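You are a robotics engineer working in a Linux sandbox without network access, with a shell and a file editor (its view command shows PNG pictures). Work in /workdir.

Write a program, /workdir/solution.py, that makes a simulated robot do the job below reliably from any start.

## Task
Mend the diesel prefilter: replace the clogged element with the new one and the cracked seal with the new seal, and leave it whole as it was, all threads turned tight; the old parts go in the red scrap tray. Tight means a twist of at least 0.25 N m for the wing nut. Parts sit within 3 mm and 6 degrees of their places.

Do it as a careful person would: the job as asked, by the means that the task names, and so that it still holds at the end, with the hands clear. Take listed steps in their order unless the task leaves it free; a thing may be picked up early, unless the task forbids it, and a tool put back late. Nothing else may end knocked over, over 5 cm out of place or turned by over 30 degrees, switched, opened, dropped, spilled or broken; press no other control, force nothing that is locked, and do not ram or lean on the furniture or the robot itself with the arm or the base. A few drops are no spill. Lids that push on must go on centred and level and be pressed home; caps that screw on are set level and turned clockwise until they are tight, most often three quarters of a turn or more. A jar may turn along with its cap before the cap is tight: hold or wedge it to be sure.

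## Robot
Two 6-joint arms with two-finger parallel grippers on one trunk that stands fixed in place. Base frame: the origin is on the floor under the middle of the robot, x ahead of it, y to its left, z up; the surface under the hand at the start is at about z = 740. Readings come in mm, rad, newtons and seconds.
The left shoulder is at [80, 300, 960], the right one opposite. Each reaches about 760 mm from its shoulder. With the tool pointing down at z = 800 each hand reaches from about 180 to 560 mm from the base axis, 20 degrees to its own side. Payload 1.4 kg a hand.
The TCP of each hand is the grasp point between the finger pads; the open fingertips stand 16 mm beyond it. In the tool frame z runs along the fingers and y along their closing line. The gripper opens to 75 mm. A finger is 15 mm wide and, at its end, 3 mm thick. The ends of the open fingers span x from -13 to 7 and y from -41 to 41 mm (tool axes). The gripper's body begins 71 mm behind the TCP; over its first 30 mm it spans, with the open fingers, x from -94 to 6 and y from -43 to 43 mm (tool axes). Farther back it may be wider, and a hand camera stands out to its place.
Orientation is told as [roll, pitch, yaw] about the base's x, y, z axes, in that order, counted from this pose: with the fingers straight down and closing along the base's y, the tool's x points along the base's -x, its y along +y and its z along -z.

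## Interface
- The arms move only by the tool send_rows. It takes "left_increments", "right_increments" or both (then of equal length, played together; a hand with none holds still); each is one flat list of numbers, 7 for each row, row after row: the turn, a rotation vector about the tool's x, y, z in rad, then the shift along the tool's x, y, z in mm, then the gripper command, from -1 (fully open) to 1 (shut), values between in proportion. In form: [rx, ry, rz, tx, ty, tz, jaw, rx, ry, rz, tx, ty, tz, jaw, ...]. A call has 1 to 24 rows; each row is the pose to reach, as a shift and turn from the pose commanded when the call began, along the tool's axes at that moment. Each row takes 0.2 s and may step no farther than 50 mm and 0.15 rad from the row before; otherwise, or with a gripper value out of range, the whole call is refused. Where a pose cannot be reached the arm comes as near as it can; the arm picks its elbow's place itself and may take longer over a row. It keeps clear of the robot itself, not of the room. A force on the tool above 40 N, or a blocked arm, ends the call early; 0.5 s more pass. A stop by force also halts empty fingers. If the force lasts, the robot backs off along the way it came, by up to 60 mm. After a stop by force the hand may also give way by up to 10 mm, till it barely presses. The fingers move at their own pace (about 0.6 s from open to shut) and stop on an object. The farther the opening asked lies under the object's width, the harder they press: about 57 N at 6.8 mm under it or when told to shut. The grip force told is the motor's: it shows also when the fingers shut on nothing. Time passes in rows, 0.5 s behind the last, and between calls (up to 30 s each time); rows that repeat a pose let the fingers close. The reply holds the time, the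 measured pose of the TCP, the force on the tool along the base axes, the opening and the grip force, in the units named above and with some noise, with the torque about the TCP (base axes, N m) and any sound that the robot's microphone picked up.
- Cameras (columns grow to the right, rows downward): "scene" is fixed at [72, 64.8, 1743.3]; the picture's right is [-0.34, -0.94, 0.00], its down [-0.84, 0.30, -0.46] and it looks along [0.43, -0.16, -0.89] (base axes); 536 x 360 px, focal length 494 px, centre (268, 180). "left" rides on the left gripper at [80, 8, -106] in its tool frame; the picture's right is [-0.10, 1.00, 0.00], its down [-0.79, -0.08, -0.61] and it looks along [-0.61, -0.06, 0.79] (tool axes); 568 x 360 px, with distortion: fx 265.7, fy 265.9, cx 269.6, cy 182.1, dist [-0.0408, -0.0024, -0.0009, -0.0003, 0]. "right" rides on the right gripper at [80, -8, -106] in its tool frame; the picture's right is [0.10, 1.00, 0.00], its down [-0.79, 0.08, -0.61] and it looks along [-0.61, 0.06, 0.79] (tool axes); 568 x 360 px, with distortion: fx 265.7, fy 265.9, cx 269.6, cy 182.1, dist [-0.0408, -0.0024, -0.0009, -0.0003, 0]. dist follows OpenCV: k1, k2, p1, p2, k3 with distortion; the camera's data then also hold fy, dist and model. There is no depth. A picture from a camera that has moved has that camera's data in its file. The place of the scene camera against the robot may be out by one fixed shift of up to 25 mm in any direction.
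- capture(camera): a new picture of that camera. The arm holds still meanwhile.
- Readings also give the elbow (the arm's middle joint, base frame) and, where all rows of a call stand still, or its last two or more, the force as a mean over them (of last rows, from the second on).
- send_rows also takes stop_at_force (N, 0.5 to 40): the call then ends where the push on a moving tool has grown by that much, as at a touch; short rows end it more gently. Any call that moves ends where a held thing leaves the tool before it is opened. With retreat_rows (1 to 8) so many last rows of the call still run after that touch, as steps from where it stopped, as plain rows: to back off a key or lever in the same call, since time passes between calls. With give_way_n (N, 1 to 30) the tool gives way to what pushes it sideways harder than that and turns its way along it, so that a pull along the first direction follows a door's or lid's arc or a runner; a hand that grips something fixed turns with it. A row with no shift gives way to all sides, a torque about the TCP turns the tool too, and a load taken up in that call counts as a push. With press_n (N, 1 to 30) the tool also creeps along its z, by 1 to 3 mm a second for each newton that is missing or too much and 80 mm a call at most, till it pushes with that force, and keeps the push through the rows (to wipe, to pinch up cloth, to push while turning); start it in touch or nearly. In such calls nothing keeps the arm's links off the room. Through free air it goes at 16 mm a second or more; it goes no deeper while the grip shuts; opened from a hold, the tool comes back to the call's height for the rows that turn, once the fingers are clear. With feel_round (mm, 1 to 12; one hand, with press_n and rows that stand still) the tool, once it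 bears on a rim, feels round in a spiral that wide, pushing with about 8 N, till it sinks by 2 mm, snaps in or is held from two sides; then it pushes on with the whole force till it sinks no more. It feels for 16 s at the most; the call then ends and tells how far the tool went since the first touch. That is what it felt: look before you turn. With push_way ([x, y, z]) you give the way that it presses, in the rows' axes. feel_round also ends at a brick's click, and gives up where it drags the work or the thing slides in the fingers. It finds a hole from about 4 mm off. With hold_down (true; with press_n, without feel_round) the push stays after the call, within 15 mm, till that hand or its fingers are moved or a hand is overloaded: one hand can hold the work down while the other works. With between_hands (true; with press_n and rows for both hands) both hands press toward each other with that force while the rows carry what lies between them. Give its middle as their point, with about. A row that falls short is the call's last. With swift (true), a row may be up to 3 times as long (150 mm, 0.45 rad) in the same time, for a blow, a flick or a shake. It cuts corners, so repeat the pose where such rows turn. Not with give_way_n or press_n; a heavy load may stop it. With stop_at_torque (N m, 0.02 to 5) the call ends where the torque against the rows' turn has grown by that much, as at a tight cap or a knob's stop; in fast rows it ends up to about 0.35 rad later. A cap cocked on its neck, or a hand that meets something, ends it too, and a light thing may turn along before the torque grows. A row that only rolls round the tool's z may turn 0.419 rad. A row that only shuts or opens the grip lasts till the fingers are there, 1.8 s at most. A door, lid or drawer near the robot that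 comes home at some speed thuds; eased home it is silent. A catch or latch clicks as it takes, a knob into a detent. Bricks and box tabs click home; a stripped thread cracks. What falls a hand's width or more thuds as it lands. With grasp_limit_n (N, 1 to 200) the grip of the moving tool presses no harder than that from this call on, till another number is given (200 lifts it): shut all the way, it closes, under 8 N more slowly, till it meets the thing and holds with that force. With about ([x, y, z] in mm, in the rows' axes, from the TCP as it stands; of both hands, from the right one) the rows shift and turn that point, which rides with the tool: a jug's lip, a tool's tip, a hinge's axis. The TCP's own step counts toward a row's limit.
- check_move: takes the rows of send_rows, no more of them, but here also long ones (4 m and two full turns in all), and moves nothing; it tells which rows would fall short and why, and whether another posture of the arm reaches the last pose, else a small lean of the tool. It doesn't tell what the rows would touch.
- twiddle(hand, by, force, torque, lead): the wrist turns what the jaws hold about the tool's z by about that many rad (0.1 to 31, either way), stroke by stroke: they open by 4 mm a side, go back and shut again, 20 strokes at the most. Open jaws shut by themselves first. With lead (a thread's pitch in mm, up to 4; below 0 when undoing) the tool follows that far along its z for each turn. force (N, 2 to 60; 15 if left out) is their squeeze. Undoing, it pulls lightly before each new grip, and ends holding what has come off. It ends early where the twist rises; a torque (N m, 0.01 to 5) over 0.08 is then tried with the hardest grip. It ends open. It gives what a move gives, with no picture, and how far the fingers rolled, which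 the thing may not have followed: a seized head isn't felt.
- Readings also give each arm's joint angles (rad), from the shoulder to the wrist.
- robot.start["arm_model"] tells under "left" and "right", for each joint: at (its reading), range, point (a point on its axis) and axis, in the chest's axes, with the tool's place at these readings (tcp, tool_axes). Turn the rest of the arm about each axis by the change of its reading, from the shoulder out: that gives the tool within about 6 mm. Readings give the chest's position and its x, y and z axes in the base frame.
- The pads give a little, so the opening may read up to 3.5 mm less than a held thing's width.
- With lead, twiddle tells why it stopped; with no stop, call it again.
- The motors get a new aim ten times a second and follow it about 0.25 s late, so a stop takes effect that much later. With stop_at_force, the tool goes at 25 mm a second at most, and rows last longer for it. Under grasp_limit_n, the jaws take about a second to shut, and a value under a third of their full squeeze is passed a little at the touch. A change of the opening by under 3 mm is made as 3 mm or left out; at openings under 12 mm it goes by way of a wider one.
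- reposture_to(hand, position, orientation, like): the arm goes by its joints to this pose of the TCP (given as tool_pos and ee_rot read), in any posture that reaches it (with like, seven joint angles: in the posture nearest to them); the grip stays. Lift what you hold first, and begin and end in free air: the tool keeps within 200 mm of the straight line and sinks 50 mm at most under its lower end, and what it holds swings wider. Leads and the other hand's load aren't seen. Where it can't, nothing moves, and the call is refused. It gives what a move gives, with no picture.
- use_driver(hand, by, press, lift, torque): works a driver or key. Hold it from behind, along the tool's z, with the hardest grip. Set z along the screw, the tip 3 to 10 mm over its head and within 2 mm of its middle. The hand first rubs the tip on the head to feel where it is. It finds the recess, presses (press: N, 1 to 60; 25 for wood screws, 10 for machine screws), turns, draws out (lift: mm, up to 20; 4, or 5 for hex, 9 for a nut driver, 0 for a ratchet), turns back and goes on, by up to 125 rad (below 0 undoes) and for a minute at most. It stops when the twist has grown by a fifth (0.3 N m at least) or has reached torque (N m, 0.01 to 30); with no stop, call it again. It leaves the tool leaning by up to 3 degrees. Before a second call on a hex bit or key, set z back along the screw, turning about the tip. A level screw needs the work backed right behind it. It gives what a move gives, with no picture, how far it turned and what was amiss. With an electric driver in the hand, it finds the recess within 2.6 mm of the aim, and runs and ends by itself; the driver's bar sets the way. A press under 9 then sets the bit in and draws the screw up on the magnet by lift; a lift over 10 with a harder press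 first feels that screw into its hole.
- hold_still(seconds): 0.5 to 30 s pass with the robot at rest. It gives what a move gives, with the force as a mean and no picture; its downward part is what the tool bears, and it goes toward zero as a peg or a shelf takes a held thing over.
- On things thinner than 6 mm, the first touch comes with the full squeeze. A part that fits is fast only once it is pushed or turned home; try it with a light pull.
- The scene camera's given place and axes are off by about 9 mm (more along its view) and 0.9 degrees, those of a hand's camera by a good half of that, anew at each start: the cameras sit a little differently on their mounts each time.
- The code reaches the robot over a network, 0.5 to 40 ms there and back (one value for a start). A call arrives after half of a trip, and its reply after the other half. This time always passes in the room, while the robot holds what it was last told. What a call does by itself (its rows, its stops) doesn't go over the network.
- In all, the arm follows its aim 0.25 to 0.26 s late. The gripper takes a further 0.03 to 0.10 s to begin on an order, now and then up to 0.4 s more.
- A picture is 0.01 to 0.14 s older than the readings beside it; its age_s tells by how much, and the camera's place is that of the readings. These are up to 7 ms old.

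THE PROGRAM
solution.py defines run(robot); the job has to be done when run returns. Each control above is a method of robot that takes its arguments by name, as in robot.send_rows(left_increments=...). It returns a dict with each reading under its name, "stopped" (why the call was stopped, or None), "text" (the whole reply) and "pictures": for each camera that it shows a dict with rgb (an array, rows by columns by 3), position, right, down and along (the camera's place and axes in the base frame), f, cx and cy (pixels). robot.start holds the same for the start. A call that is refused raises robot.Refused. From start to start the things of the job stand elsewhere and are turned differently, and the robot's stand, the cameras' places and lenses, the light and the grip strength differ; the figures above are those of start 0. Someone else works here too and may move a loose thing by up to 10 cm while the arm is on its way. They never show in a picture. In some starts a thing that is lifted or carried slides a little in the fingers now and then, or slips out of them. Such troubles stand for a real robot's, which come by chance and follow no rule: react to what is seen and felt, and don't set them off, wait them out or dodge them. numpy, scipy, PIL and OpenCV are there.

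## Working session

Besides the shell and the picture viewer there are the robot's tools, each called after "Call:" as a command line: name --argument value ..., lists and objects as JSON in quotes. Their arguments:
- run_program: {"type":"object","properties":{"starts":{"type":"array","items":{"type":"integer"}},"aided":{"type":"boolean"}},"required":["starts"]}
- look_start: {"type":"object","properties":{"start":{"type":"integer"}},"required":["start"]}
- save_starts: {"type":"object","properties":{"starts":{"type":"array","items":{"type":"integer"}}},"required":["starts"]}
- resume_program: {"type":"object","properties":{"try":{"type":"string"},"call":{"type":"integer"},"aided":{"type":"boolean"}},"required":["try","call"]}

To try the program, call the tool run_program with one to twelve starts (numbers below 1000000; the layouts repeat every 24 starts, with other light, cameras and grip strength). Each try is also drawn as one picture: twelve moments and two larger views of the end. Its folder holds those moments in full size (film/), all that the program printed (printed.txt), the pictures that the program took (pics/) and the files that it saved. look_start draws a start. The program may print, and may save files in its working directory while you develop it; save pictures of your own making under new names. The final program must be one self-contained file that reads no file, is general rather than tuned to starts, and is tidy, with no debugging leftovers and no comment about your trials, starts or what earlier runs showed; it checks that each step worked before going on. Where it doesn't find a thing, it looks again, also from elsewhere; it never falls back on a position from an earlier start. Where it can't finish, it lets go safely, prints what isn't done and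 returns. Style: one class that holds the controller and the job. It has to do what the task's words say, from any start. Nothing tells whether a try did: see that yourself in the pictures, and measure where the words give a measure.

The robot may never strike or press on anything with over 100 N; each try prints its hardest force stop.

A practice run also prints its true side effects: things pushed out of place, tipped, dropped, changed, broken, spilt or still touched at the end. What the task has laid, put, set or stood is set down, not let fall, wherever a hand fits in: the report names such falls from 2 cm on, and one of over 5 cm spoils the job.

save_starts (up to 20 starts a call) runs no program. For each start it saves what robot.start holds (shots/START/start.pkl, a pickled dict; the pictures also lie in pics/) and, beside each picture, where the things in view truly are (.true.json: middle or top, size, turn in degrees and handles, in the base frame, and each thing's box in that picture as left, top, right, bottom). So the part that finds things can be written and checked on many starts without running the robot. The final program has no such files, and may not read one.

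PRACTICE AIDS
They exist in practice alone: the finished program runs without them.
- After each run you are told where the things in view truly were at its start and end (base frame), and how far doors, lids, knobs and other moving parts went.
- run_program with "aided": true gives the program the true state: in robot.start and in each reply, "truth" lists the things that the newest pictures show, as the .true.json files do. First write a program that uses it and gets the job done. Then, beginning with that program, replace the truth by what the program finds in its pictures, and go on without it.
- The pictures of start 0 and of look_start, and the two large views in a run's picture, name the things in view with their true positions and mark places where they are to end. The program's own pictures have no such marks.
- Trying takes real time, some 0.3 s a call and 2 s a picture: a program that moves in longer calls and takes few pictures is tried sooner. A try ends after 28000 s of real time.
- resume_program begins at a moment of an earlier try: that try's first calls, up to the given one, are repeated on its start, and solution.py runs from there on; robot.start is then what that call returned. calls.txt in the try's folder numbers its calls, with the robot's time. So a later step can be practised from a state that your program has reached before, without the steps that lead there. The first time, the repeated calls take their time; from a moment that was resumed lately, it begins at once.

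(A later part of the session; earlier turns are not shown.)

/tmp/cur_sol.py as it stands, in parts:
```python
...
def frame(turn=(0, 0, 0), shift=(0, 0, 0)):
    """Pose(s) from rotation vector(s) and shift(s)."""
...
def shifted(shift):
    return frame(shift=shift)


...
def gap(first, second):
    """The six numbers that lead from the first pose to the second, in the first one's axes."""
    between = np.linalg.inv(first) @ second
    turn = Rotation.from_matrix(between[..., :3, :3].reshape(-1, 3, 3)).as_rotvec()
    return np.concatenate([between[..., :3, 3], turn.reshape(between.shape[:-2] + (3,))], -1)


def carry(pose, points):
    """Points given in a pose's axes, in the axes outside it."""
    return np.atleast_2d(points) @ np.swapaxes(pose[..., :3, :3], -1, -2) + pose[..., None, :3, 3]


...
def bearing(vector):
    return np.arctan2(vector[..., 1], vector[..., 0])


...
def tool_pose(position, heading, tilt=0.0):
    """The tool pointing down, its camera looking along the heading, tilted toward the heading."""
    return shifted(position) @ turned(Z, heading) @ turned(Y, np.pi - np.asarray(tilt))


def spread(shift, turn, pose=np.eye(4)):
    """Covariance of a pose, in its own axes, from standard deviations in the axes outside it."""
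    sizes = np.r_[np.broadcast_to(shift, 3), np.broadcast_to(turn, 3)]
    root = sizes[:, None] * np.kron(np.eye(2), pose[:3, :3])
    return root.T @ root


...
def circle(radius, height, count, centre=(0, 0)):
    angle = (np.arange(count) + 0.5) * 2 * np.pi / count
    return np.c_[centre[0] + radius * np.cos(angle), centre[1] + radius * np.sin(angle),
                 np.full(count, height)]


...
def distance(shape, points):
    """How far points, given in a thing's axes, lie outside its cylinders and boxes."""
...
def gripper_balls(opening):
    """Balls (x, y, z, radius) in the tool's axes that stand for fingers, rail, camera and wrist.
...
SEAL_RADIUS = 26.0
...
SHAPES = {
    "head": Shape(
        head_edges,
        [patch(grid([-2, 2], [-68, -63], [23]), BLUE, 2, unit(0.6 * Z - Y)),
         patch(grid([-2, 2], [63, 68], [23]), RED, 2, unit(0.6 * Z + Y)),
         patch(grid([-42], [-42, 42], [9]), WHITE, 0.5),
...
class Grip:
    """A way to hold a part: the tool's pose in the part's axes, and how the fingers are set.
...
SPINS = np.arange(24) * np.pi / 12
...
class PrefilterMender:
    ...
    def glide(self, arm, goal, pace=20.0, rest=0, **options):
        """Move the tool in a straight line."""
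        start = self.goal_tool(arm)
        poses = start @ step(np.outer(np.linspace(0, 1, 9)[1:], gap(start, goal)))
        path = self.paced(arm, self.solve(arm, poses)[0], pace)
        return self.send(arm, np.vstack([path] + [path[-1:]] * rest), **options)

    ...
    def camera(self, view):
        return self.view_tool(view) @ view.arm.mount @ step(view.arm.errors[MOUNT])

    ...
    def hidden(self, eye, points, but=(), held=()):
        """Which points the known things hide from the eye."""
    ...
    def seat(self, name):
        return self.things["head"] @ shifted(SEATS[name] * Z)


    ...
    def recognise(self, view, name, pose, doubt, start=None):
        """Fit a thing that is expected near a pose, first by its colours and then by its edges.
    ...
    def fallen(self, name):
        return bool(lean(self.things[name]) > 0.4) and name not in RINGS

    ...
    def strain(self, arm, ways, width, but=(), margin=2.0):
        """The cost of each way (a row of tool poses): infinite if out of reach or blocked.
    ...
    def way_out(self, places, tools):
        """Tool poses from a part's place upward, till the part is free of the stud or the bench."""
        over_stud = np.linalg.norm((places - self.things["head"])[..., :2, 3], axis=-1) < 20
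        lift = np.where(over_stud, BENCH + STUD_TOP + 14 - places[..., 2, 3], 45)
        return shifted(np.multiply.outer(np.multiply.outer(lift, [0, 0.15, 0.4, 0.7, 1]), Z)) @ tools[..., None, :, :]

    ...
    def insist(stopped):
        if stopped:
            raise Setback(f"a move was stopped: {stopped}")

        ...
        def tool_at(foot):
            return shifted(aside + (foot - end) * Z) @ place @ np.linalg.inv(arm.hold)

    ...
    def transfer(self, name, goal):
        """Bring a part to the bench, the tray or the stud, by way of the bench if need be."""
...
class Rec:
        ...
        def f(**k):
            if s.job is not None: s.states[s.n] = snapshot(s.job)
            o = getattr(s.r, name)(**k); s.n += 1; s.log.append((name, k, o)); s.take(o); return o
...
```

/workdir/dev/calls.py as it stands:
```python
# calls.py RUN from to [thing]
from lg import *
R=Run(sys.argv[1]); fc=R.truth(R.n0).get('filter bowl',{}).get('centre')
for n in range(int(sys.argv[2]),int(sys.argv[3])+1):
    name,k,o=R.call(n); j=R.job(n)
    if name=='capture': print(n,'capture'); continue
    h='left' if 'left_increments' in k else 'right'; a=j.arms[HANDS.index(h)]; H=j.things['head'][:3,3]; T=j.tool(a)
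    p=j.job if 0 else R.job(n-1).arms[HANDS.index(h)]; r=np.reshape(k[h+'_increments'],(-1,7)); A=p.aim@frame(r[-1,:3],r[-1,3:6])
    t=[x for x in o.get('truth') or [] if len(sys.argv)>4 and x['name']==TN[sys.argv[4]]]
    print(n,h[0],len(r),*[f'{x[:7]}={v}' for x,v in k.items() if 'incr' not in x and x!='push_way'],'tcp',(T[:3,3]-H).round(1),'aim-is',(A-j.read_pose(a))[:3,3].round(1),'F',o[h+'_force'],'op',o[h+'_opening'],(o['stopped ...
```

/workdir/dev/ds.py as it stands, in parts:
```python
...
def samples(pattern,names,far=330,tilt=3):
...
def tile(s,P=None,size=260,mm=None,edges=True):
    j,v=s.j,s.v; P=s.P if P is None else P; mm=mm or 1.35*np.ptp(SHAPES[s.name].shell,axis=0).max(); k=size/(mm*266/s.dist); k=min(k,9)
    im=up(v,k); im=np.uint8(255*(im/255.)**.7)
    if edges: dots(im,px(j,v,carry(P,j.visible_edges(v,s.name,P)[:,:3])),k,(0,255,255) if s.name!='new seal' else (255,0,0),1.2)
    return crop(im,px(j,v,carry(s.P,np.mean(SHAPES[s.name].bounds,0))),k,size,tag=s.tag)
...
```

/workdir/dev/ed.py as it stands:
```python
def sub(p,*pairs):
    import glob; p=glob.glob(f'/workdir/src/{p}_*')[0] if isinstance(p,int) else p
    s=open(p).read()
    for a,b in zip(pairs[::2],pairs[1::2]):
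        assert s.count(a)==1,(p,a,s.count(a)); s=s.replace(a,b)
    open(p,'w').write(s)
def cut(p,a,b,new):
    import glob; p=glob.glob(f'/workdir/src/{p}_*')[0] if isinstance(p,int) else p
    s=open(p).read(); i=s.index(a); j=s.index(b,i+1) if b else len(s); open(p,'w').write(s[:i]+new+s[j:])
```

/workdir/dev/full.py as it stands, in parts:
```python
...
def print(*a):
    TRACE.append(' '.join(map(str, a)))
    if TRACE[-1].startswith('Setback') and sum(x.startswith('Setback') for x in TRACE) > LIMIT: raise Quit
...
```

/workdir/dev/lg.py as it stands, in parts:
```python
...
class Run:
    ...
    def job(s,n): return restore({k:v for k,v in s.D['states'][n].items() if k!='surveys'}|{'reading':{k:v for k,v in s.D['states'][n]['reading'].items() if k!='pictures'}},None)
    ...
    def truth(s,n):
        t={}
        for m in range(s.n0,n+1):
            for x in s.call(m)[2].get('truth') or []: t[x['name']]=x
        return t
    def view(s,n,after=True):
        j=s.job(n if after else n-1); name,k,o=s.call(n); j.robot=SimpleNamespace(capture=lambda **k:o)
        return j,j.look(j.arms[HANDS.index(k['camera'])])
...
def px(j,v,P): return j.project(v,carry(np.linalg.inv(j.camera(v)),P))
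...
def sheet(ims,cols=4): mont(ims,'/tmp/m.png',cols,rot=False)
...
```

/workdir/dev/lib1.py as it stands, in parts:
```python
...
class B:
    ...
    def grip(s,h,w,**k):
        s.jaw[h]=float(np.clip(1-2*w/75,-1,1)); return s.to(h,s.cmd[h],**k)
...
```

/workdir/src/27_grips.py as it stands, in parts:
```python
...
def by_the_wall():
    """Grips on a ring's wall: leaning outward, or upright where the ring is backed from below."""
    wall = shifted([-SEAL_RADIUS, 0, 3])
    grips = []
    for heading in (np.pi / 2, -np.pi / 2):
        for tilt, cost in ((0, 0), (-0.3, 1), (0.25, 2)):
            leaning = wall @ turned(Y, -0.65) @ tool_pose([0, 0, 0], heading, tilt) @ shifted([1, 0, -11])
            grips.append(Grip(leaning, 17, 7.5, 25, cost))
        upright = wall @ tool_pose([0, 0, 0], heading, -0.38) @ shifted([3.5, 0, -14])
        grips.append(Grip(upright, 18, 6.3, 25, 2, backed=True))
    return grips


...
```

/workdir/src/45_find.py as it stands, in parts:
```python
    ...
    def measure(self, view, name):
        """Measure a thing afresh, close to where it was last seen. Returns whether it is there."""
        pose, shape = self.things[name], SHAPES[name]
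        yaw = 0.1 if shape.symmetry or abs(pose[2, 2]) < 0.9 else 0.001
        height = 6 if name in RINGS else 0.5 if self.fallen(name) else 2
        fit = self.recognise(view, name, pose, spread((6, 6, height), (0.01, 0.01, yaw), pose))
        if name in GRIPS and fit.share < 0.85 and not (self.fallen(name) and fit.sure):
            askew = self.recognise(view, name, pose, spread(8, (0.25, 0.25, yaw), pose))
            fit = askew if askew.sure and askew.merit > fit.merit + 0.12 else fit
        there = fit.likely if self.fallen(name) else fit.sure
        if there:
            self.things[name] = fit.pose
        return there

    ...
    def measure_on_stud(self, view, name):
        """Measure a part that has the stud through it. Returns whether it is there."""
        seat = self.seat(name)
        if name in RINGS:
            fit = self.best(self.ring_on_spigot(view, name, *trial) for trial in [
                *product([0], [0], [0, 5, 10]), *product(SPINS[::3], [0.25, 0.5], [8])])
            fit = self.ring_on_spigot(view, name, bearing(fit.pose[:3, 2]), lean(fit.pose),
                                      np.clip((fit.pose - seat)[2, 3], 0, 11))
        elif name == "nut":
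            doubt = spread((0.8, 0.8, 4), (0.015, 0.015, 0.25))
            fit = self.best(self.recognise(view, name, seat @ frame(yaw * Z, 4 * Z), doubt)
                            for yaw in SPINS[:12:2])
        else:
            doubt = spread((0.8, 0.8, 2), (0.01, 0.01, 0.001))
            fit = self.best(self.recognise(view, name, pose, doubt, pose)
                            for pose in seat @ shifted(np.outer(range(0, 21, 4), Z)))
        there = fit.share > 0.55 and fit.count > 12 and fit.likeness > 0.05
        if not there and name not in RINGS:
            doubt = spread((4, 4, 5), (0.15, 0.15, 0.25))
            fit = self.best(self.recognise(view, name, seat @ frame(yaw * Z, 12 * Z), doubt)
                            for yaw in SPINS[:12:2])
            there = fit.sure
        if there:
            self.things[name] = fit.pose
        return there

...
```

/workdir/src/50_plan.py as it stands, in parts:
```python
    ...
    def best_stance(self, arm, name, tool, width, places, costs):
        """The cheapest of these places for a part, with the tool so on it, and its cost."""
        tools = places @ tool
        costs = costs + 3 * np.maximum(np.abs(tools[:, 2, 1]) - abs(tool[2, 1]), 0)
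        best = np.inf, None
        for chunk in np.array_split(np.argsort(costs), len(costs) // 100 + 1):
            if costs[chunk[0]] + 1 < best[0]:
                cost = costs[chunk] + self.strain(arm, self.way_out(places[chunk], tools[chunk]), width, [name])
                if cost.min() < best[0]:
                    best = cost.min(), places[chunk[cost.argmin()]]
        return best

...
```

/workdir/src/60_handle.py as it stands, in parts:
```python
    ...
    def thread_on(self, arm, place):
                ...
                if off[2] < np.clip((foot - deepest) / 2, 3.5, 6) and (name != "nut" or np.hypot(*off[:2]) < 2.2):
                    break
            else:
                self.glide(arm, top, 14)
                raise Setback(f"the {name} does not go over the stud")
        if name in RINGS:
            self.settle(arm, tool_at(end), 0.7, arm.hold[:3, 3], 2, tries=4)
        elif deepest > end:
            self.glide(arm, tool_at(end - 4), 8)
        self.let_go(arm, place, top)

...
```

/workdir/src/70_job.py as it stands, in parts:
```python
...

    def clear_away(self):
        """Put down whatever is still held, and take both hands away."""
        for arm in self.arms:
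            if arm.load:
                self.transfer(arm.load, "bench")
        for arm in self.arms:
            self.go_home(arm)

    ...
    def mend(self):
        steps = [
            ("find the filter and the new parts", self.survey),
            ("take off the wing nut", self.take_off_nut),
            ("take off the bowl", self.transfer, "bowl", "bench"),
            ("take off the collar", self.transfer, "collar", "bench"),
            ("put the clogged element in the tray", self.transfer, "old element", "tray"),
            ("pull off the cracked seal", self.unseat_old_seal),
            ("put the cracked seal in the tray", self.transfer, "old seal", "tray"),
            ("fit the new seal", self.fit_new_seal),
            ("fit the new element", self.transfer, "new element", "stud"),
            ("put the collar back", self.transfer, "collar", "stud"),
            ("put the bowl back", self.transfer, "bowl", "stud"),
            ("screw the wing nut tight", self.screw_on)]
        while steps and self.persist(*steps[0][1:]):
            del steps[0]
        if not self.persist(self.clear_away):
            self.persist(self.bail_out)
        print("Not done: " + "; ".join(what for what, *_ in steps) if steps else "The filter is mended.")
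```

```bash
cd /workdir/runs && sed -n "/== STEP fit_new/,/== STEP/p" 051_start183/trace.txt | grep -v -E 'head (left|right)|spot .* False' | cut -c1-170 | head -50; echo; sed -n "/== STEP transfer collar stud/,/== STEP/p" 051_start186/trace.txt | cut -c1-170; cd ../dev; python3 calls.py 051_start186 340 348 collar | cut -c1-150
```

```text
234 t376 == STEP fit_new_seal
237 t383 measure new seal True [1.00 0.86 83] at [ -49.4 -214.1   14. ] lean 0 err [ 0.6 -1.1 -1. ] tilt 0
237 t383 PICK new seal left grip 4 cost 2.7
240 t389 measure new seal True [0.92 0.92 80] at [ -50.2 -213.2   14.1] lean 0 err [-0.2 -0.2 -0.9] tilt 0
246 t395 picked 7.6
249 t400 load new seal [0.82 0.96 65] change 4.9 13 open 7.6 at [ -0.4  -0.9 182.9] lean 13 err [ 0.6 -0.9 -0.1] tilt 13
253 t410 load new seal [0.83 0.99 68] change 0.4 0 open 7.6 at [-161.8  -12.5   51. ] lean 8 err [-0.8  1.5 -0. ] tilt 9
256 t413 let go new seal off [ 1.3 -0.4 -0.2] F [-0.6  1.3  1.2]
262 t422 measure new seal True [1.00 0.96 92] at [-159.9  -17.9    3.1] lean 1 err [ 0.1 -1.9  0.1] tilt 0
262 t422 PICK new seal left grip 3 cost 11.4
265 t430 measure new seal True [0.81 1.00 79] at [-159.6  -16.8    3.7] lean 1 err [ 0.4 -0.8  0.7] tilt 0
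270 t436 picked 6.6
273 t439 load new seal [0.76 1.00 62] change 1.0 1 open 6.6 at [-165.   -14.1   50.8] lean 9 err [ 0.  -0.1 -0.7] tilt 8
275 t442 let go new seal off [-1.3  0.2 -0.1] F [0.3 0.1 1.6]
282 t453 measure new seal True [1.00 0.99 95] at [-166.2  -15.9    3.7] lean 1 err [-0.2 -1.9  0.7] tilt 0
282 t453 PICK new seal left grip 3 cost 11.2
285 t461 measure new seal True [0.78 1.00 77] at [-164.8  -13.7    4.2] lean 1 err [1.2 0.3 1.2] tilt 0
290 t467 picked 6.5
293 t470 load new seal [0.74 1.00 62] change 1.0 1 open 6.5 at [-163.7  -14.1   51. ] lean 9 err [ 0.3 -0.1 -0. ] tilt 9
295 t473 let go new seal off [-0.7  0.4 -0.4] F [ 2.6 -2.1 -0.5]
302 t484 measure new seal True [1.00 1.00 96] at [-165.9  -15.9    3.3] lean 1 err [-0.9 -1.9  0.3] tilt 0
302 t484 PICK new seal left grip 3 cost 11.4
305 t492 measure new seal True [0.81 0.99 77] at [-165.   -14.1    4.1] lean 1 err [ 0.  -0.1  1.1] tilt 0
309 t498 picked 6.8
312 t502 load new seal [0.76 0.98 61] change 1.0 2 open 6.7 at [ -1.6  -0.  177.8] lean 2 err [ 0.4 -0.  -1.2] tilt 1
316 t506 load new seal [0.61 0.82 40] change 0.4 1 open 6.7 at [-0.9  0.5 75.5] lean 1 err [ 0.1 -0.5 -0. ] tilt 1
320 t510 let go new seal off [ 0.3 -0.3  0.8] F [ 2.1 -1.3 -0.6]
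326 t518 onstud new seal True [0.89 0.92 71] at [-0.  -0.2 63.9] lean 2 err [-0.  -0.2  0.9] tilt 2
339 t543 onstud new seal True [0.57 1.00 33] at [ 0.3  0.3 54.4] lean 2 err [0.3 0.3 1.4] tilt 0
354 t569 onstud new seal True [0.54 1.00 30] at [ 0.2 -0.  54. ] lean 1 err [ 0.2 -0.   1. ] tilt 0
354 t569 == STEP transfer new element stud

329 t542 == STEP transfer collar stud
332 t547 measure collar True [0.76 0.96 74] at [-136.   156.2    9.3] lean 0 err [-0.   1.2 -0.2] tilt 0
332 t547 PICK collar right grip 0 cost 2.1
335 t552 measure collar True [0.82 0.91 78] at [-136.1  155.     9.4] lean 0 err [-0.1  0.  -0.1] tilt 0
339 t559 picked 22.6
342 t564 load collar [-0.05 0.86 57] change 0.7 0 open 22.6 at [  1.   -0.8 184.5] lean 0 err [ 0.  -0.8  0.5] tilt 0
345 t567 let go collar off [ 0.   1.1 10.9] F [ 3.4 -1.9  8.2]
352 t576 onstud collar True [0.67 0.99 66] at [ -0.3   0.1 134.2] lean 0 err [-0.3  0.1  1.7] tilt 0
352 t576 == STEP transfer bowl stud
340 r 18 tcp [  1.3  -2.4 197.1] aim-is [-0.7 -1.  -3.1] F [5.2, 1.2, 1.5] op 22.6  | [  1.   0. 184.] t0
341 r 1 tcp [  1.2  -2.3 196.9] aim-is [-0.5 -1.2 -2.9] F [0.5, 0.4, 1.8] op 22.6  | [  1.   0. 184.] t0
342 capture
343 r 1 tcp [  0.3  -2.  190. ] aim-is [-0.5  0.4 -3.7] F [-1.5, -0.3, -0.2] op 22.6  | [  0.   0. 177.] t0
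344 r 4 tcp [ -0.3  -1.1 170.6] aim-is [-0.  -0.8 -3.3] F [-0.7, -0.9, 0.8] op 22.6  | [ -1.   1. 157.] t0
345 r 4 tcp [  0.2  -0.5 156.2] aim-is [ -1.6  -0.3 -18.6] F [3.4, -1.9, 8.2] op 22.6  | [  0.   1. 144.] t1
346 r 1 tcp [  0.   -0.7 157.6] aim-is [ 0.   0.3 -3. ] F [2.5, -1.1, -0.7] op 22.6  | [  0.   1. 144.] t1
347 r 2 tcp [  0.5  -0.6 157.2] aim-is [-0.5  0.3 -2.6] F [-1.4, -1.6, 0.8] op 44.9  | [  0.   0. 132.] t0
348 r 2 tcp [  1.9  -0.6 171.1] aim-is [-0.9  0.1  5.6] F [-0.7, 1.2, -1.3] op 44.9  | [  0.   0. 132.] t0
```

```bash
cd /workdir/runs && for s in 148 156 159; do sed -n "/== STEP transfer bowl stud/,/== STEP/p" 047_start$s/trace.txt | grep -E 'let go|onstud|PICK|Setback' | cut -c1-150; done; for s in 159 163; do sed -n "/== STEP transfer new element stud/,/== STEP/p" 047_start$s/trace.txt | grep -E 'let go|onstud|PICK|Setback' | cut -c1-150; done; grep -H "let go bowl" 047*/trace.txt 051*/trace.txt | awk -F'[][]' '{split($2,a," "); if (a[3]>2.5) print}' | cut -c1-140; for s in 047_start152 047_start162 047_start158 051_start182; do sed -n "/== STEP fit_new/,/== STEP/p" $s/trace.txt | grep -E 'PICK|picked|load' | head -5 | cut -c1-120; done
```

```text
349 t552 PICK bowl right grip 0 cost 2.3
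387 t596 let go bowl off [ 1.9 -0.6  9.7] F [-3.  -0.5  6.4]
394 t605 onstud bowl True [0.95 0.90 77] at [  0.1  -0.6 113.6] lean 0 err [-1.9  0.4  0.6] tilt 2
394 t605 PICK bowl right grip 0 cost 3.4
427 t645 let go bowl off [-0.3  0.   2.3] F [0.4 3.2 5.2]
434 t654 onstud bowl True [0.94 0.84 70] at [ -0.8   0.4 102.4] lean 0 err [0.2 0.4 0.4] tilt 0
365 t587 PICK bowl right grip 0 cost 2.0
403 t625 let go bowl off [-0.2  2.1  8.1] F [-2.3 -2.1  6.6]
410 t634 onstud bowl True [0.65 0.83 71] at [ -0.4   0.7 113.7] lean 0 err [-0.4 -1.3  0.7] tilt 2
410 t634 PICK bowl right grip 0 cost 2.7
437 t661 let go bowl off [ 0.4 -0.5  0.6] F [0.1 0.1 3. ]
444 t670 onstud bowl True [0.72 0.82 67] at [ -0.2   0.2 102.3] lean 0 err [-0.2  0.2  0.3] tilt 0
384 t602 PICK bowl left grip 0 cost 2.3
414 t636 let go bowl off [-1.3 -2.9  9.5] F [2.3 1.5 6.2]
421 t645 onstud bowl True [0.68 0.88 76] at [ -0.5  -0.1 113.9] lean 0 err [0.5 1.9 1.4] tilt 2
421 t645 PICK bowl left grip 0 cost 3.2
457 t695 let go bowl off [ 0.7  1.  -0.8] F [-1.1 -2.1  3.4]
464 t705 onstud bowl True [0.75 0.91 75] at [ -0.2  -0.3 102.5] lean 0 err [-0.2 -0.3  0.5] tilt 0
311 t485 PICK new element left grip 0 cost 4.1
325 t507 let go new element off [-0.4 -0.2 -0.8] F [-1.1  2.7  2.2]
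332 t515 onstud new element True [0.73 0.88 77] at [-0.2  1.2 97. ] lean 1 err [-0.2  1.2  4. ] tilt 0
332 t515 PICK new element left grip 0 cost 5.0
346 t544 let go new element off [-0.2 -0.5  2. ] F [-0.7  4.6  2.5]
353 t551 onstud new element True [0.71 0.92 81] at [-0.3  0.4 94.9] lean 0 err [-0.3  0.4  1.9] tilt 0
296 t479 PICK new element right grip 0 cost 3.7
315 t506 let go new element off [-1.1  0.6 -0.2] F [ 0.6 -0.3  3.4]
322 t516 onstud new element True [0.67 0.84 74] at [-1.4 -0.8 96.4] lean 1 err [-1.4 -0.8  3.4] tilt 0
322 t516 PICK new element right grip 0 cost 4.8
337 t537 let go new element off [-0.   0.9  1.6] F [-1.3 -1.1  4.2]
344 t547 onstud new element True [0.69 0.76 67] at [-0.3 -0.6 95.1] lean 0 err [-0.3 -0.6  2.1] tilt 0
047_start148/trace.txt:387 t596 let go bowl off [ 1.9 -0.6  9.7] F [-3.  -0.5  6.4]
047_start156/trace.txt:403 t625 let go bowl off [-0.2  2.1  8.1] F [-2.3 -2.1  6.6]
047_start159/trace.txt:414 t636 let go bowl off [-1.3 -2.9  9.5] F [2.3 1.5 6.2]
047_start160/trace.txt:496 t703 let go bowl off [ 1.  -0.6  3.6] F [-0.2  2.1  4.3]
263 t433 PICK new seal left grip 0 cost 3.7
278 t452 PICK new seal left grip 2 cost 6.7
291 t466 picked 7.8
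294 t472 load new seal [0.76 0.97 66] change 0.8 3 open 7.8 at [ -3.1   0.4 178.4] lean 3 err [ 0.9 -0.6  0.9] tilt 3
298 t476 load new seal [0.68 1.00 58] change 0.3 0 open 7.8 at [ 0.7 -1.  75.2] lean 0 err [ 0.7 -0.   0.2] tilt 0
239 t381 PICK new seal right grip 0 cost 5.2
252 t402 picked 7.5
256 t410 load new seal [0.85 0.96 68] change 4.7 13 open 7.5 at [  0.1  -0.2 181.6] lean 13 err [1.1 0.8 0.1] tilt 13
259 t417 load new seal [0.85 1.00 70] change 0.2 1 open 7.5 at [  84.4 -231.4   51.8] lean 8 err [ 1.4 -0.4  0.3] tilt 8
267 t425 PICK new seal right grip 3 cost 10.0
253 t408 PICK new seal right grip 4 cost 3.4
264 t427 picked 7.6
267 t433 load new seal [0.76 0.97 64] change 5.0 12 open 7.6 at [ -1.5  -3.4 183. ] lean 12 err [-0.5 -1.4  2. ] tilt 12
270 t439 load new seal [0.79 1.00 67] change 0.2 1 open 7.6 at [-215.   -43.5   55.4] lean 16 err [-0.  -0.5  1.9] tilt 
278 t447 PICK new seal right grip 3 cost 9.8
241 t390 PICK new seal right grip 4 cost 3.4
254 t410 picked 6.1
257 t415 load new seal [0.78 0.93 63] change 13.9 41 open 6.1 at [  0.4  -4.6 190.1] lean 41 err [ 1.4  0.4 -0.4] tilt 4
261 t423 load new seal [0.78 0.97 65] change 0.2 1 open 6.1 at [-217.5  -41.1   51.4] lean 9 err [-1.5  0.9 -0.6] tilt 9
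269 t431 PICK new seal right grip 3 cost 10.6
```

```bash
cd /workdir/dev && cat > /tmp/c1.py <<'EOF'
import sys; sys.path.insert(0,'/workdir/dev')
from lg import *
wall=shifted([-SEAL_RADIUS,0,3])
for t in (-.3,-.34,-.38,-.42,-.46,-.5,-.55):
    tool=shifted(63.5*Z)@wall@tool_pose([0,0,0],np.pi/2,t)@shifted([3.5,0,-14]); b=gripper_balls(18)[1:]
    best=99
    for up in np.arange(0,112,4):
        P=carry(shifted(up*Z)@tool,b[:,:3]); d=distance(SHAPES['head'],P)-b[:,3]; w=np.interp(b[:,2],(-55,-14,12),(1,2,5))
        i=(d*w).argmin()
        if (d*w)[i]<best: best=(d*w)[i]; at=(up,b[i].round(),d[i].round(1))
    P=carry(tool,b[:,:3]); d=distance(SHAPES['head'],P)-b[:,3]; r=b[:,2]<-50
    print(t,round(best,1),at,'rail',d[r].min().round(1),'lowest tip',(P[:,2].min()-63.5).round(1))
EOF
python3 /tmp/c1.py; cat > /tmp/c2.py <<'EOF'
import sys; sys.path.insert(0,'/workdir/dev')
from lg import *
R=Run('051_start183')
for n in (270,290,309):
    j=R.job(n); a=j.arms[1]; print(n,a.load,gap(a.grip.tool,np.linalg.inv(a.hold)).round(2))
EOF
python3 /tmp/c2.py
```

```text
-0.3 -1.2 (np.int64(0), array([  6., -23., -30.,   0.]), np.float64(-0.7)) rail 5.3 lowest tip 0.2
-0.34 1.3 (np.int64(0), array([  6., -23., -30.,   0.]), np.float64(0.8)) rail 8.0 lowest tip 0.1
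-0.38 3.6 (np.int64(0), array([  6., -20., -22.,   0.]), np.float64(2.0)) rail 10.6 lowest tip 0.0
-0.42 5.4 (np.int64(0), array([  6., -20., -22.,   0.]), np.float64(3.0)) rail 13.3 lowest tip -0.0
-0.46 7.4 (np.int64(0), array([  6., -20., -22.,   0.]), np.float64(4.1)) rail 15.9 lowest tip -0.1
-0.5 9.6 (np.int64(0), array([  6., -20., -22.,   0.]), np.float64(5.3)) rail 18.6 lowest tip -0.2
-0.55 11.1 (np.int64(0), array([-6., -9., 16., -2.]), np.float64(2.2)) rail 21.8 lowest tip -0.3
270 new seal [ 2.29  0.   -0.44 -0.   -0.    0.  ]
290 new seal [ 2.52  0.   -0.57 -0.   -0.    0.  ]
309 new seal [ 1.17  0.   -0.88 -0.   -0.    0.  ]
```

```bash
cd /workdir && cat > /tmp/e4.py <<'EOF'
import sys; sys.path.insert(0,'/workdir/dev')
from ed import *
sub(27, '''        upright = wall @ tool_pose([0, 0, 0], heading, -0.38) @ shifted([3.5, 0, -14])
        grips.append(Grip(upright, 18, 6.3, 25, 2, backed=True))
''', '''        for tilt in (-0.38, -0.48):
            upright = wall @ tool_pose([0, 0, 0], heading, tilt) @ shifted([3.5, 0, -14])
            grips.append(Grip(upright, 18, 6.3, 25, 3, backed=True))
''')
sub(50, '''                cost = costs[chunk] + self.strain(arm, self.way_out(places[chunk], tools[chunk]), width, [name])
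''', '''                ways = self.way_out(places[chunk], tools[chunk])
                cost = costs[chunk] + self.strain(arm, ways, width, [name], 0 if arm.load else 2)
''')
sub(60, '''            self.glide(arm, tool_at(end - 4), 8)
''', '''            self.insist(self.glide(arm, tool_at(end - 4), 8))
''')
EOF
python3 /tmp/e4.py; cd dev; cat ds.py | head -40; python3 v6.py '051_*' nut 2>&1 | tail -26
```

```text
# dataset of (job, view, name, true pose, situation) from aided runs
import sys; sys.path.insert(0,'/workdir/dev')
from lg import *
def samples(pattern,names,far=330,tilt=3):
    for d in sorted(glob.glob(f'/workdir/runs/{pattern}')):
        R=Run(d.split('/')[-1]+'/../'+d.split('/')[-1]) if 0 else Run(d.split('/')[-1]); fc=R.truth(R.n0)['filter bowl']['centre']
        for n in R.caps():
            T={x['name']:x for x in R.call(n)[2].get('truth') or []}
            if not any(TN[k] in T for k in names) or 'head' not in R.D['states'][n]['things']: continue
            j,v=R.view(n)
            if len(v.arm.sightings)<6: continue
            for k in names:
                if TN[k] not in T or T[TN[k]]['tilt']>tilt: continue
                P=tpose(j,T,k,fc); m=carry(P,SHAPES[k].middle)[0]; eye=j.camera(v)[:3,3]; dist=np.linalg.norm(m-eye)
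                if dist>far: continue
                e=j.visible_edges(v,k,P); full=SHAPES[k].edges(carry(np.linalg.inv(P),eye)[0])
                if len(e)<(.15 if k in RINGS else .4)*len(full): continue
                sit='hand' if v.arm.load==k else 'stud' if np.hypot(*(P-j.things['head'])[:2,3])<10 else 'tray' if k.startswith('old') and abs(P[2,3]-BENCH-4)<1.5 else 'bench'
                if sit=='stud' and k not in('nut','bowl') and 'bowl' in j.things and j.on_stud('bowl'): continue
                if sit=='stud' and v.arm.load: continue
                yield SimpleNamespace(j=j,v=v,name=k,P=P,tilt=T[TN[k]]['tilt'],sit=sit,dist=dist,ray=unit(m-eye),tag=f"{d.split('start')[-1]}/{n}",near=np.hypot(*(P-j.things['head'])[:2,3])<130)
def tile(s,P=None,size=260,mm=None,edges=True):
    j,v=s.j,s.v; P=s.P if P is None else P; mm=mm or 1.35*np.ptp(SHAPES[s.name].shell,axis=0).max(); k=size/(mm*266/s.dist); k=min(k,9)
    im=up(v,k); im=np.uint8(255*(im/255.)**.7)
    if edges: dots(im,px(j,v,carry(P,j.visible_edges(v,s.name,P)[:,:3])),k,(0,255,255) if s.name!='new seal' else (255,0,0),1.2)
    return crop(im,px(j,v,carry(s.P,np.mean(SHAPES[s.name].bounds,0))),k,size,tag=s.tag)
def pinned(s,**k):
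    # fit with the depth held at the truth
    r=s.P[:3,:3].T@s.ray; D=spread(2.5,(.012,.012,.03)); D[:3,:3]-=6.2*np.outer(r,r)
    return s.j.recognise(s.v,s.name,s.P,D,s.P)
176/416 nut hand True [-0.6  1.2  4.4] lean 1/0 [0.08 0.91 59]
181/406 nut hand True [-0.5 -1.1  3.8] lean 0/0 [0.21 0.94 60]
182/272 nut bench True [-2.6 -1.8  1.4] lean 17/0 [0.55 0.85 33]
183/265 nut bench False [-2.2  0.7  1. ] lean 0/0 [0.50 0.90 28]
183/473 nut stud False [ 3.2 -2.6  1.9] lean 16/0 [0.88 0.54 32]
183/533 nut stud False [1.3 0.1 5.2] lean 17/0 [0.91 0.46 27]
187/477 nut stud True [-1.4 -0.6  3.8] lean 9/0 [0.76 0.65 40]
('nut', 'bench') 45 ok 0.98 xy [1.5 2.7] z [-0.7  0.4  1.6] lean [0. 0.] like [0.51 0.92] share [0.73 0.87]
('nut', 'hand') 20 ok 1.00 xy [0.6 1.4] z [-0.8  1.2  3.9] lean [-1.  1.] like [0.11 0.23] share [0.71 0.87]
('nut', 'stud') 98 ok 0.98 xy [0.3 1.2] z [-0.5  0.3  1.7] lean [0. 1.] like [0.74 0.83] share [0.73 0.87]
```

```bash
cd /workdir/dev && cat > /tmp/c3.py <<'EOF'
import sys; sys.path.insert(0,'/workdir/dev')
from ds import *
ims=[]
for r,ns in (('051_start183',(473,533)),('051_start187',(477,)),('047_start156',(534,)),('047_start148',(537,))):
    for s in samples(r,['nut']):
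        if int(s.tag.split('/')[1]) not in ns: continue
        j,v=s.j,s.v; seat=j.seat('nut'); doubt=spread((0.8,0.8,4),(0.015,0.015,0.25))
        F=[j.recognise(v,'nut',seat@frame(y*Z,4*Z),doubt) for y in SPINS[:12:2]]; f=j.best(F); g=j.recognise(v,'nut',s.P,doubt,s.P)
        print(s.tag,'best',gap(s.P,f.pose).round(2),'%.2f %.2f %d'%(f.likeness,f.share,f.count),'| true',gap(s.P,g.pose).round(2),'%.2f %.2f %d'%(g.likeness,g.share,g.count))
        ims+=[tile(s,f.pose,240),tile(s,f.pose,240,edges=False)]
sheet(ims[::2]+ims[1::2],5)
EOF
python3 /tmp/c3.py
```

```text
183/473 best [ 0.31 -0.49  5.27  0.01 -0.    0.01] 0.90 0.37 25 | true [ 0.63 -0.04  0.16  0.   -0.    0.01] 0.78 0.85 57
183/533 best [ 0.35  0.02  4.8  -0.   -0.   -0.03] 0.87 0.43 30 | true [ 0.39 -0.1  -0.31  0.    0.    0.  ] 0.78 0.68 40
187/477 best [-0.27  0.37  6.78  0.   -0.01 -3.13] 0.84 0.44 29 | true [-0.43  0.19  1.32 -0.   -0.    0.01] 0.79 0.82 55
156/534 best [ 0.26 -0.31  6.53 -0.01  0.   -3.13] 0.83 0.30 20 | true [ 0.01  0.01  0.8  -0.    0.   -0.01] 0.59 0.89 57
148/537 best [-0.1  -0.16  6.64 -0.01  0.   -3.14] 0.79 0.40 27 | true [-0.19 -0.01  0.68  0.    0.    0.  ] 0.67 0.85 56
```

View /tmp/m.png

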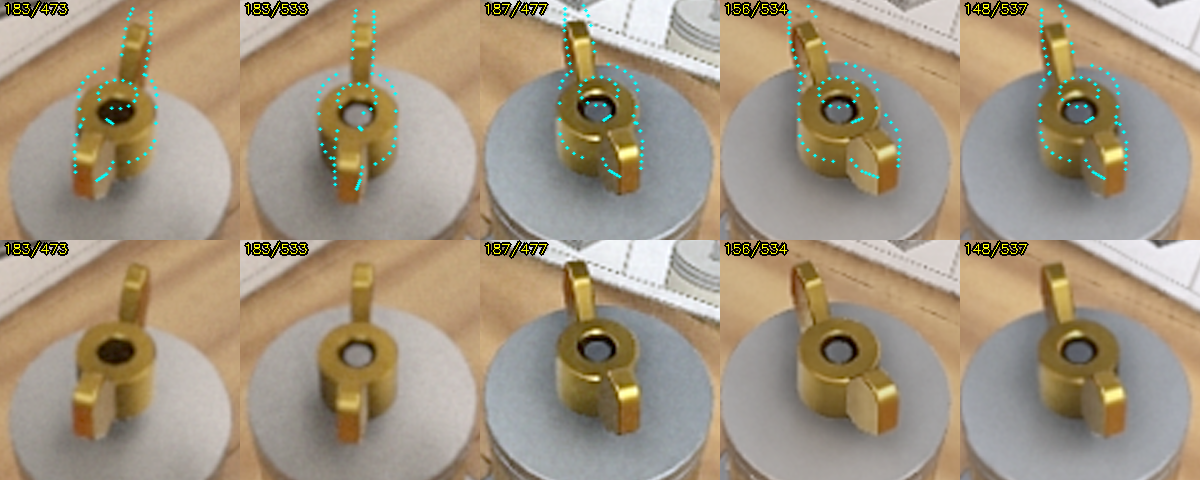

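```bash
cd /workdir && cat > /tmp/e5.py <<'EOF'
import sys; sys.path.insert(0,'/workdir/dev')
from ed import *
cut(45, '''        elif name == "nut":
            doubt = spread((0.8, 0.8, 4)''', '''        there = fit.share > 0.55''', '''        else:
            doubt = spread((0.8, 0.8, 2), (0.01, 0.01, 0.001))
            if name == "nut":
                doubt = spread((0.8, 0.8, 4), (0.015, 0.015, 0.25))
                fit = self.best(self.recognise(view, name, seat @ frame(yaw * Z, 4 * Z), doubt)
                                for yaw in SPINS[:12:2])
                seat = frame(bearing(fit.pose[:3, 0]) * Z, seat[:3, 3])
            fit = self.best(self.recognise(view, name, pose, doubt, pose)
                            for pose in seat @ shifted(np.outer(range(0, 21, 4), Z)))
''')
EOF
python3 /tmp/e5.py; cd dev; python3 v6.py '051_*' nut 2>&1 | grep stud & python3 v6.py '047_*' nut 2>&1 | grep stud; wait
```

```text
('nut', 'stud') 98 ok 1.00 xy [0.3 0.7] z [-0.6  0.3  1.3] lean [0. 1.] like [0.74 0.83] share [0.76 0.87]
('nut', 'stud') 114 ok 1.00 xy [0.3 0.8] z [-0.3  0.4  1.2] lean [0. 1.] like [0.62 0.82] share [0.72 0.84]
```

```bash
cd /workdir/dev && cat > /tmp/c4.py <<'EOF'
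import sys; sys.path.insert(0,'/workdir/dev')
from ds import *
ims=[]; out=[]
for s in samples(sys.argv[1],['old seal'],300):
    if s.sit!='tray': continue
    j,v=s.j,s.v; uv=px(j,v,carry(s.P,SHAPES['old seal'].middle))[0]
    if abs(uv[0]-270)>90 or not 50<uv[1]<260: continue
    g=j.recognise(v,'old seal',s.P,spread(6,(0.01,0.01,0.001)))
    out.append((g.share,s.tag,'%.2f %.2f %d'%(g.likeness,g.share,g.count),tile(s,g.pose,240),tile(s,g.pose,240,edges=False)))
out.sort(key=lambda x:x[0]); print(*[x[1:3] for x in out],sep='\n')
sheet([x[3] for x in out[:5]]+[x[4] for x in out[:5]],5)
EOF
python3 /tmp/c4.py '0[45][671]_*' | head -14
```

```text
('156/233', '0.25 0.44 31')
('156/236', '0.55 0.49 35')
('156/248', '0.53 0.49 35')
('134/242', '0.92 0.49 39')
('152/243', '0.95 0.56 45')
('158/246', '0.92 0.58 45')
('156/242', '0.50 0.58 42')
('134/239', '0.94 0.60 49')
('182/235', '0.85 0.62 48')
('155/248', '0.92 0.62 46')
('153/263', '0.95 0.62 48')
('185/234', '0.90 0.63 49')
('182/238', '0.82 0.63 50')
('156/239', '0.54 0.63 45')
```

View /tmp/m.png

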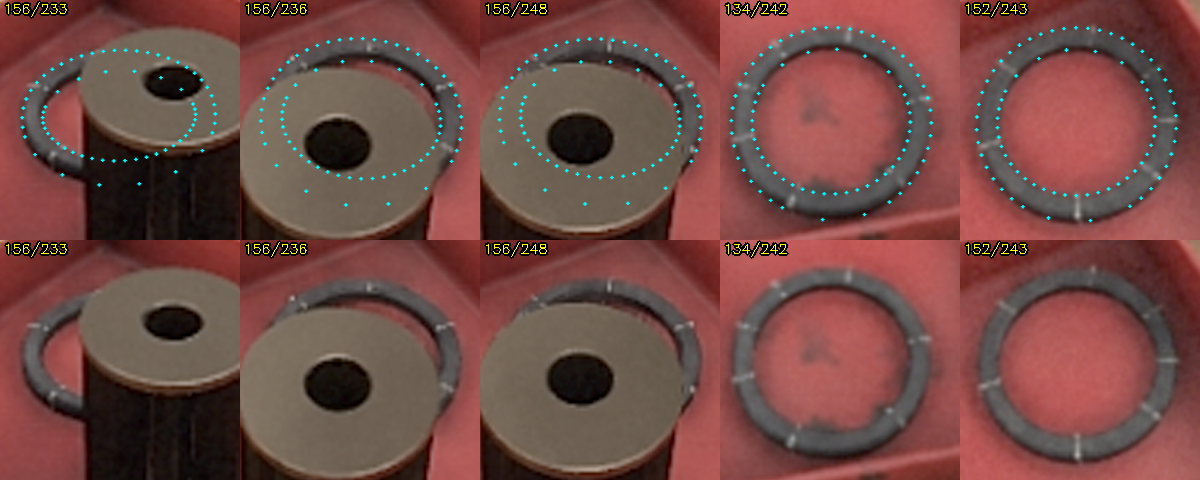

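```bash
cd /workdir/runs && sed -n "/== STEP transfer old element/,/== STEP fit_new/p" 047_start156/trace.txt | grep -v -E 'head (left|right)' | cut -c1-150 | head -30; grep -h " spot " 051*/trace.txt | awk '$1>60' | cut -c1-150 | head -20
```

```text
164 t272 == STEP transfer old element tray
168 t280 measure tray True [0.86 0.80 44] at [  3.5 270.   15.9] lean 1 err [ 3.5 -0.   0.9] tilt 0
171 t284 onstud old element True [0.61 0.97 85] at [-0.7 -0.2 94.3] lean 0 err [-0.7 -0.2  1.3] tilt 0
171 t284 PICK old element right grip 0 cost 5.1
179 t298 picked 38.4
183 t309 load old element [0.57 0.94 61] change 0.5 0 open 38.4 at [  4.3 221.1  78.8] lean 1 err [0.3 0.1 1.3] tilt 0
185 t312 let go old element off [0.7 0.8 0.9] F [-0.5 -1.1  3.4]
192 t322 measure tray True [0.74 0.75 42] at [  1.9 270.5  16.5] lean 1 err [1.9 0.5 1.5] tilt 0
195 t326 measure old element True [0.94 0.91 87] at [  4.4 224.5  34.6] lean 0 err [1.4 0.5 0.6] tilt 0
195 t326 == STEP unseat_old_seal
208 t344 onstud old seal True [0.80 0.70 45] at [-0.2  0.7 65.2] lean 1 err [-0.2 -0.3  1.2] tilt 0
208 t344 == STEP transfer old seal tray
211 t350 measure tray True [0.75 0.75 43] at [  2.1 269.6  17. ] lean 1 err [ 2.1 -0.4  2. ] tilt 0
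214 t355 onstud old seal True [0.68 0.76 47] at [-0.   0.6 64.7] lean 0 err [-0.  -0.4  0.7] tilt 0
214 t355 PICK old seal right grip 0 cost 6.0
221 t368 picked 8.1
224 t374 load old seal [0.65 0.71 34] change 1.3 2 open 7.9 at [ 18.8 316.4  58.8] lean 19 err [0.8 0.4 1.3] tilt 19
226 t376 let go old seal off [-0.9  2.2  1.5] F [-2.3 -4.   1.4]
233 t386 measure tray True [0.89 0.81 44] at [  1.  269.9  17.3] lean 1 err [ 1.  -0.1  2.3] tilt 0
236 t388 measure old seal False [0.52 0.49 35] at [ 20.1 317.5  14.6] lean 17 err [ 3.1 -1.5  7.6] tilt 0
236 t388 spot old seal False 
239 t391 measure old seal False [0.19 0.52 37] at [ 20.1 317.5  14.6] lean 17 err [ 3.1 -1.5  7.6] tilt 0
239 t391 spot old seal True at [ 19.  323.1   4.4] lean 0 err [ 2.   4.1 -2.6] tilt 0
242 t394 measure old seal False [0.55 0.47 34] at [ 19.  323.1   4.4] lean 0 err [ 2.   4.1 -2.6] tilt 0
242 t394 spot old seal False 
245 t397 spot old seal True at [ 19.  322.4   4.5] lean 0 err [ 2.   3.4 -2.5] tilt 0
248 t400 measure old seal False [0.49 0.47 34] at [ 19.  322.4   4.5] lean 0 err [ 2.   3.4 -2.5] tilt 0
248 t400 spot old seal False 
251 t403 measure old seal True [0.51 0.68 49] at [ 18.3 320.9   6.9] lean 0 err [ 1.3  1.9 -0.1] tilt 0
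251 t403 == STEP fit_new_seal
211 t342 spot tray True at [  9.3 271.4  13.9] lean 1 err [ 9.3  1.4 -1.1] tilt 0
398 t619 spot old seal False 
216 t358 spot tray True at [  6.4 269.6  14.8] lean 3 err [ 6.4 -0.4 -0.2] tilt 0
246 t407 spot tray True at [  5.6 269.   14.6] lean 3 err [ 5.6 -1.  -0.4] tilt 0
365 t586 spot old seal False 
261 t423 spot old seal False 
236 t397 spot tray True at [  1.8 269.3  15.3] lean 2 err [ 1.8 -0.7  0.3] tilt 0
310 t509 spot new element True at [  30.7 -356.7   29.6] lean 2 err [ 2.7 -2.7 -0.4] tilt 0
```

```bash
cd /workdir/dev && cat > /tmp/c5.py <<'EOF'
import sys; sys.path.insert(0,'/workdir/dev')
from ds import *
R=Run('047_start156')
for n in (195,211,224,233,236,251):
    j,v=R.view(n); t=R.truth(n)['clogged element']; print(n,v.arm.name,t['centre'],(j.things['old element']-j.things['head'])[:3,3].round(),(j.camera(v)-j.things['head'])[:3,3].round())
j,v=R.view(236); P=j.things['old seal']; print(j.hidden(j.camera(v)[:3,3],carry(P,circle(26,3,12)),['old seal']))
print([ (k,SHAPES[k].cylinders) for k in j.things if 'elem' in k])
EOF
python3 /tmp/c5.py
```

```text
195 right [403.0, 74.0, 774.0] [ -1. 225.   5.] [-113.   88.  221.]
211 right [403.0, 74.0, 774.0] [ -1. 225.   5.] [-177.  244.  192.]
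224 right [403.0, 74.0, 774.0] [ -1. 225.   5.] [ 24. 219. 178.]
233 right [380.0, 123.0, 774.0] [ -1. 225.   5.] [-156.  177.  191.]
236 right [380.0, 123.0, 774.0] [ -1. 225.   5.] [-87. 172. 204.]
251 right [380.0, 123.0, 774.0] [ -1. 225.   5.] [-22. 152. 193.]
[False False False False False False False False False False False False]
[('new element', [(0, 0, 20.3, 0, 60)]), ('old element', [(0, 0, 20.3, 0, 60)])]
```

```bash
cd /workdir/dev && python3 calls.py 047_start156 221 232 'old element' | cut -c1-150
```

```text
221 r 9 tcp [-30.1  12.4 186.8] aim-is [ 2.5 -0.4  3.7] F [0.5, 0.8, -1.8] op 8.1  | [  3. 224.  34.] t0
222 r 22 tcp [ -7.5 295.8  77.3] aim-is [ 0.7 -0.4 -4.3] F [1.1, 0.2, 0.9] op 7.9  | [  3. 224.  34.] t0
223 r 1 tcp [ -7.5 295.8  77.4] aim-is [ 0.7 -0.4 -4.4] F [0.8, -0.3, -0.1] op 7.9  | [  3. 224.  34.] t0
224 capture
225 r 3 tcp [-10.2 295.4  42.2] aim-is [-2.  -1.6 -5.6] F [0.2, 0.4, 1.4] op 7.9  | [  3. 224.  34.] t0
226 r 2 tcp [ -7.5 298.5  33.6] aim-is [ 1.6 -0.7 -3.9] F [-2.3, -4.0, 1.4] op 7.9  | [  3. 224.  34.] t0
227 r 1 tcp [ -7.6 299.1  34.2] aim-is [ 0.7 -1.2 -2.3] F [-1.1, -2.0, 0.5] op 7.9  | [  3. 224.  34.] t0
228 r 2 tcp [ -7.4 299.5  34.2] aim-is [ 0.3 -1.5 -2.3] F [0.9, -0.5, 0.8] op 16.9  | [  3. 224.  34.] t0
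229 r 2 tcp [-11.9 295.6  47.8] aim-is [-1.2 -1.4  2.5] F [1.9, 2.5, -1.8] op 16.9  | [  3. 224.  34.] t0
230 r 2 tcp [ -6.8 299.8  81.1] aim-is [ 1.5 -4.8 -5.2] F [-7.2, -10.7, -0.1] op 16.9  | [  3. 224.  34.] t0
231 r 19 tcp [-58.2 237.4 128.4] aim-is [2.1 1.  5.3] F [-4.8, -5.5, -0.2] op 75.0  | [-20. 273.  34.] t0
232 r 1 tcp [-58.1 237.4 128.6] aim-is [2.1 0.9 5.1] F [-0.3, 0.4, -0.7] op 75.0  | [-20. 273.  34.] t0
```

```bash
cd /workdir && cat > /tmp/e6.py <<'EOF'
import sys; sys.path.insert(0,'/workdir/dev')
from ed import *
sub(45, '''        there = fit.likely if self.fallen(name) else fit.sure
''', '''        there = fit.likely if self.fallen(name) or name in ("tray", "old seal") else fit.sure
''')
sub(70, '''            ("screw the wing nut tight", self.screw_on)]
''', '''            ("screw the wing nut tight", self.screw_on),
            ("make sure that the old parts are still in the tray", self.check_scrap)]
''', '''    def clear_away(self):''', '''    def check_scrap(self):
        for name in ("old element", "old seal"):
            self.transfer(name, "tray")

    def clear_away(self):''')
EOF
python3 /tmp/e6.py; dev/dryall 3 move | awk '{print}' | cut -c1-150 | grep -E "Setback|Not done|ROOM|Error|news.*news|newe.*newe"; dev/mk full.py
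```

```text
0 702s 337 bowl:r0/6 coll:r0/4 olde:r4/11 olds:r0/7 news:r9/8 news:r5/4 newe:r0/4 coll:r0/2 bowl:r0/4 nut:r0/2
1 727s 340 bowl:r0/5 coll:r0/4 olde:l0/7 olds:r0/6 news:r9/8 news:r5/4 newe:r0/4 coll:r0/2 bowl:r0/2 nut:r0/2
3 711s 336 bowl:r0/5 coll:r0/4 olde:r0/6 olds:l0/6 news:r9/9 news:r0/4 newe:r0/4 coll:r0/2 bowl:r0/2 nut:r0/2
5 687s 330 bowl:r0/5 coll:r0/3 olde:r0/6 olds:r0/6 news:r4/8 news:r5/4 newe:r0/3 coll:r0/2 bowl:r0/2 nut:r0/2
10 683s 328 bowl:r0/4 coll:r0/4 olde:r0/5 olds:r0/6 news:r4/8 news:r0/4 newe:r0/4 coll:r0/2 bowl:r0/2 nut:r1/3
11 725s 342 bowl:r0/5 coll:r0/4 olde:r4/11 olds:l5/7 news:r9/8 news:r0/7 newe:r0/4 coll:r0/2 bowl:r0/3 nut:r0/2
12 678s 329 bowl:r0/6 coll:r0/4 olde:r0/5 olds:r0/6 news:r4/8 news:r5/3 newe:r0/4 coll:r0/2 bowl:r0/2 nut:r0/2
13 699s 334 bowl:l0/9 coll:l0/5 olde:l0/6 olds:l0/6 news:r9/9 news:r5/4 newe:l0/4 coll:l0/2 bowl:l0/2 nut:l0/3
14 702s 333 bowl:l0/6 coll:l0/4 olde:l0/6 olds:l5/6 news:l4/8 news:r5/4 newe:l0/5 coll:l0/2 bowl:l0/3 nut:l0/3
16 685s 331 bowl:r0/5 coll:r0/4 olde:r0/6 olds:r0/6 news:r9/9 news:r5/5 newe:r0/3 coll:r0/2 bowl:r0/2 nut:r1/4
17 700s 333 bowl:l0/6 coll:l0/4 olde:l0/5 olds:l5/6 news:l9/8 news:r5/3 newe:r4/10 coll:l0/3 bowl:l0/3 nut:l0/2
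18 717s 338 bowl:r0/5 coll:r0/4 olde:r0/6 olds:l0/6 news:r4/8 news:r5/3 newe:r0/4 coll:r0/2 bowl:r0/2 nut:r1/4
20 699s 334 bowl:l0/6 coll:l0/5 olde:l0/5 olds:l5/6 news:l4/9 news:l2/10 newe:r0/5 coll:l0/2 bowl:l0/2 nut:r0/4
21 717s 338 bowl:r0/5 coll:r0/4 olde:l4/12 olds:r0/7 news:r4/9 news:r5/3 newe:r0/4 coll:r0/2 bowl:r0/3 nut:r0/3
22 687s 330 bowl:l0/9 coll:l0/5 olde:l0/6 olds:l0/6 news:l4/8 news:l0/3 newe:l0/4 coll:l0/2 bowl:l0/2 nut:l0/2
```

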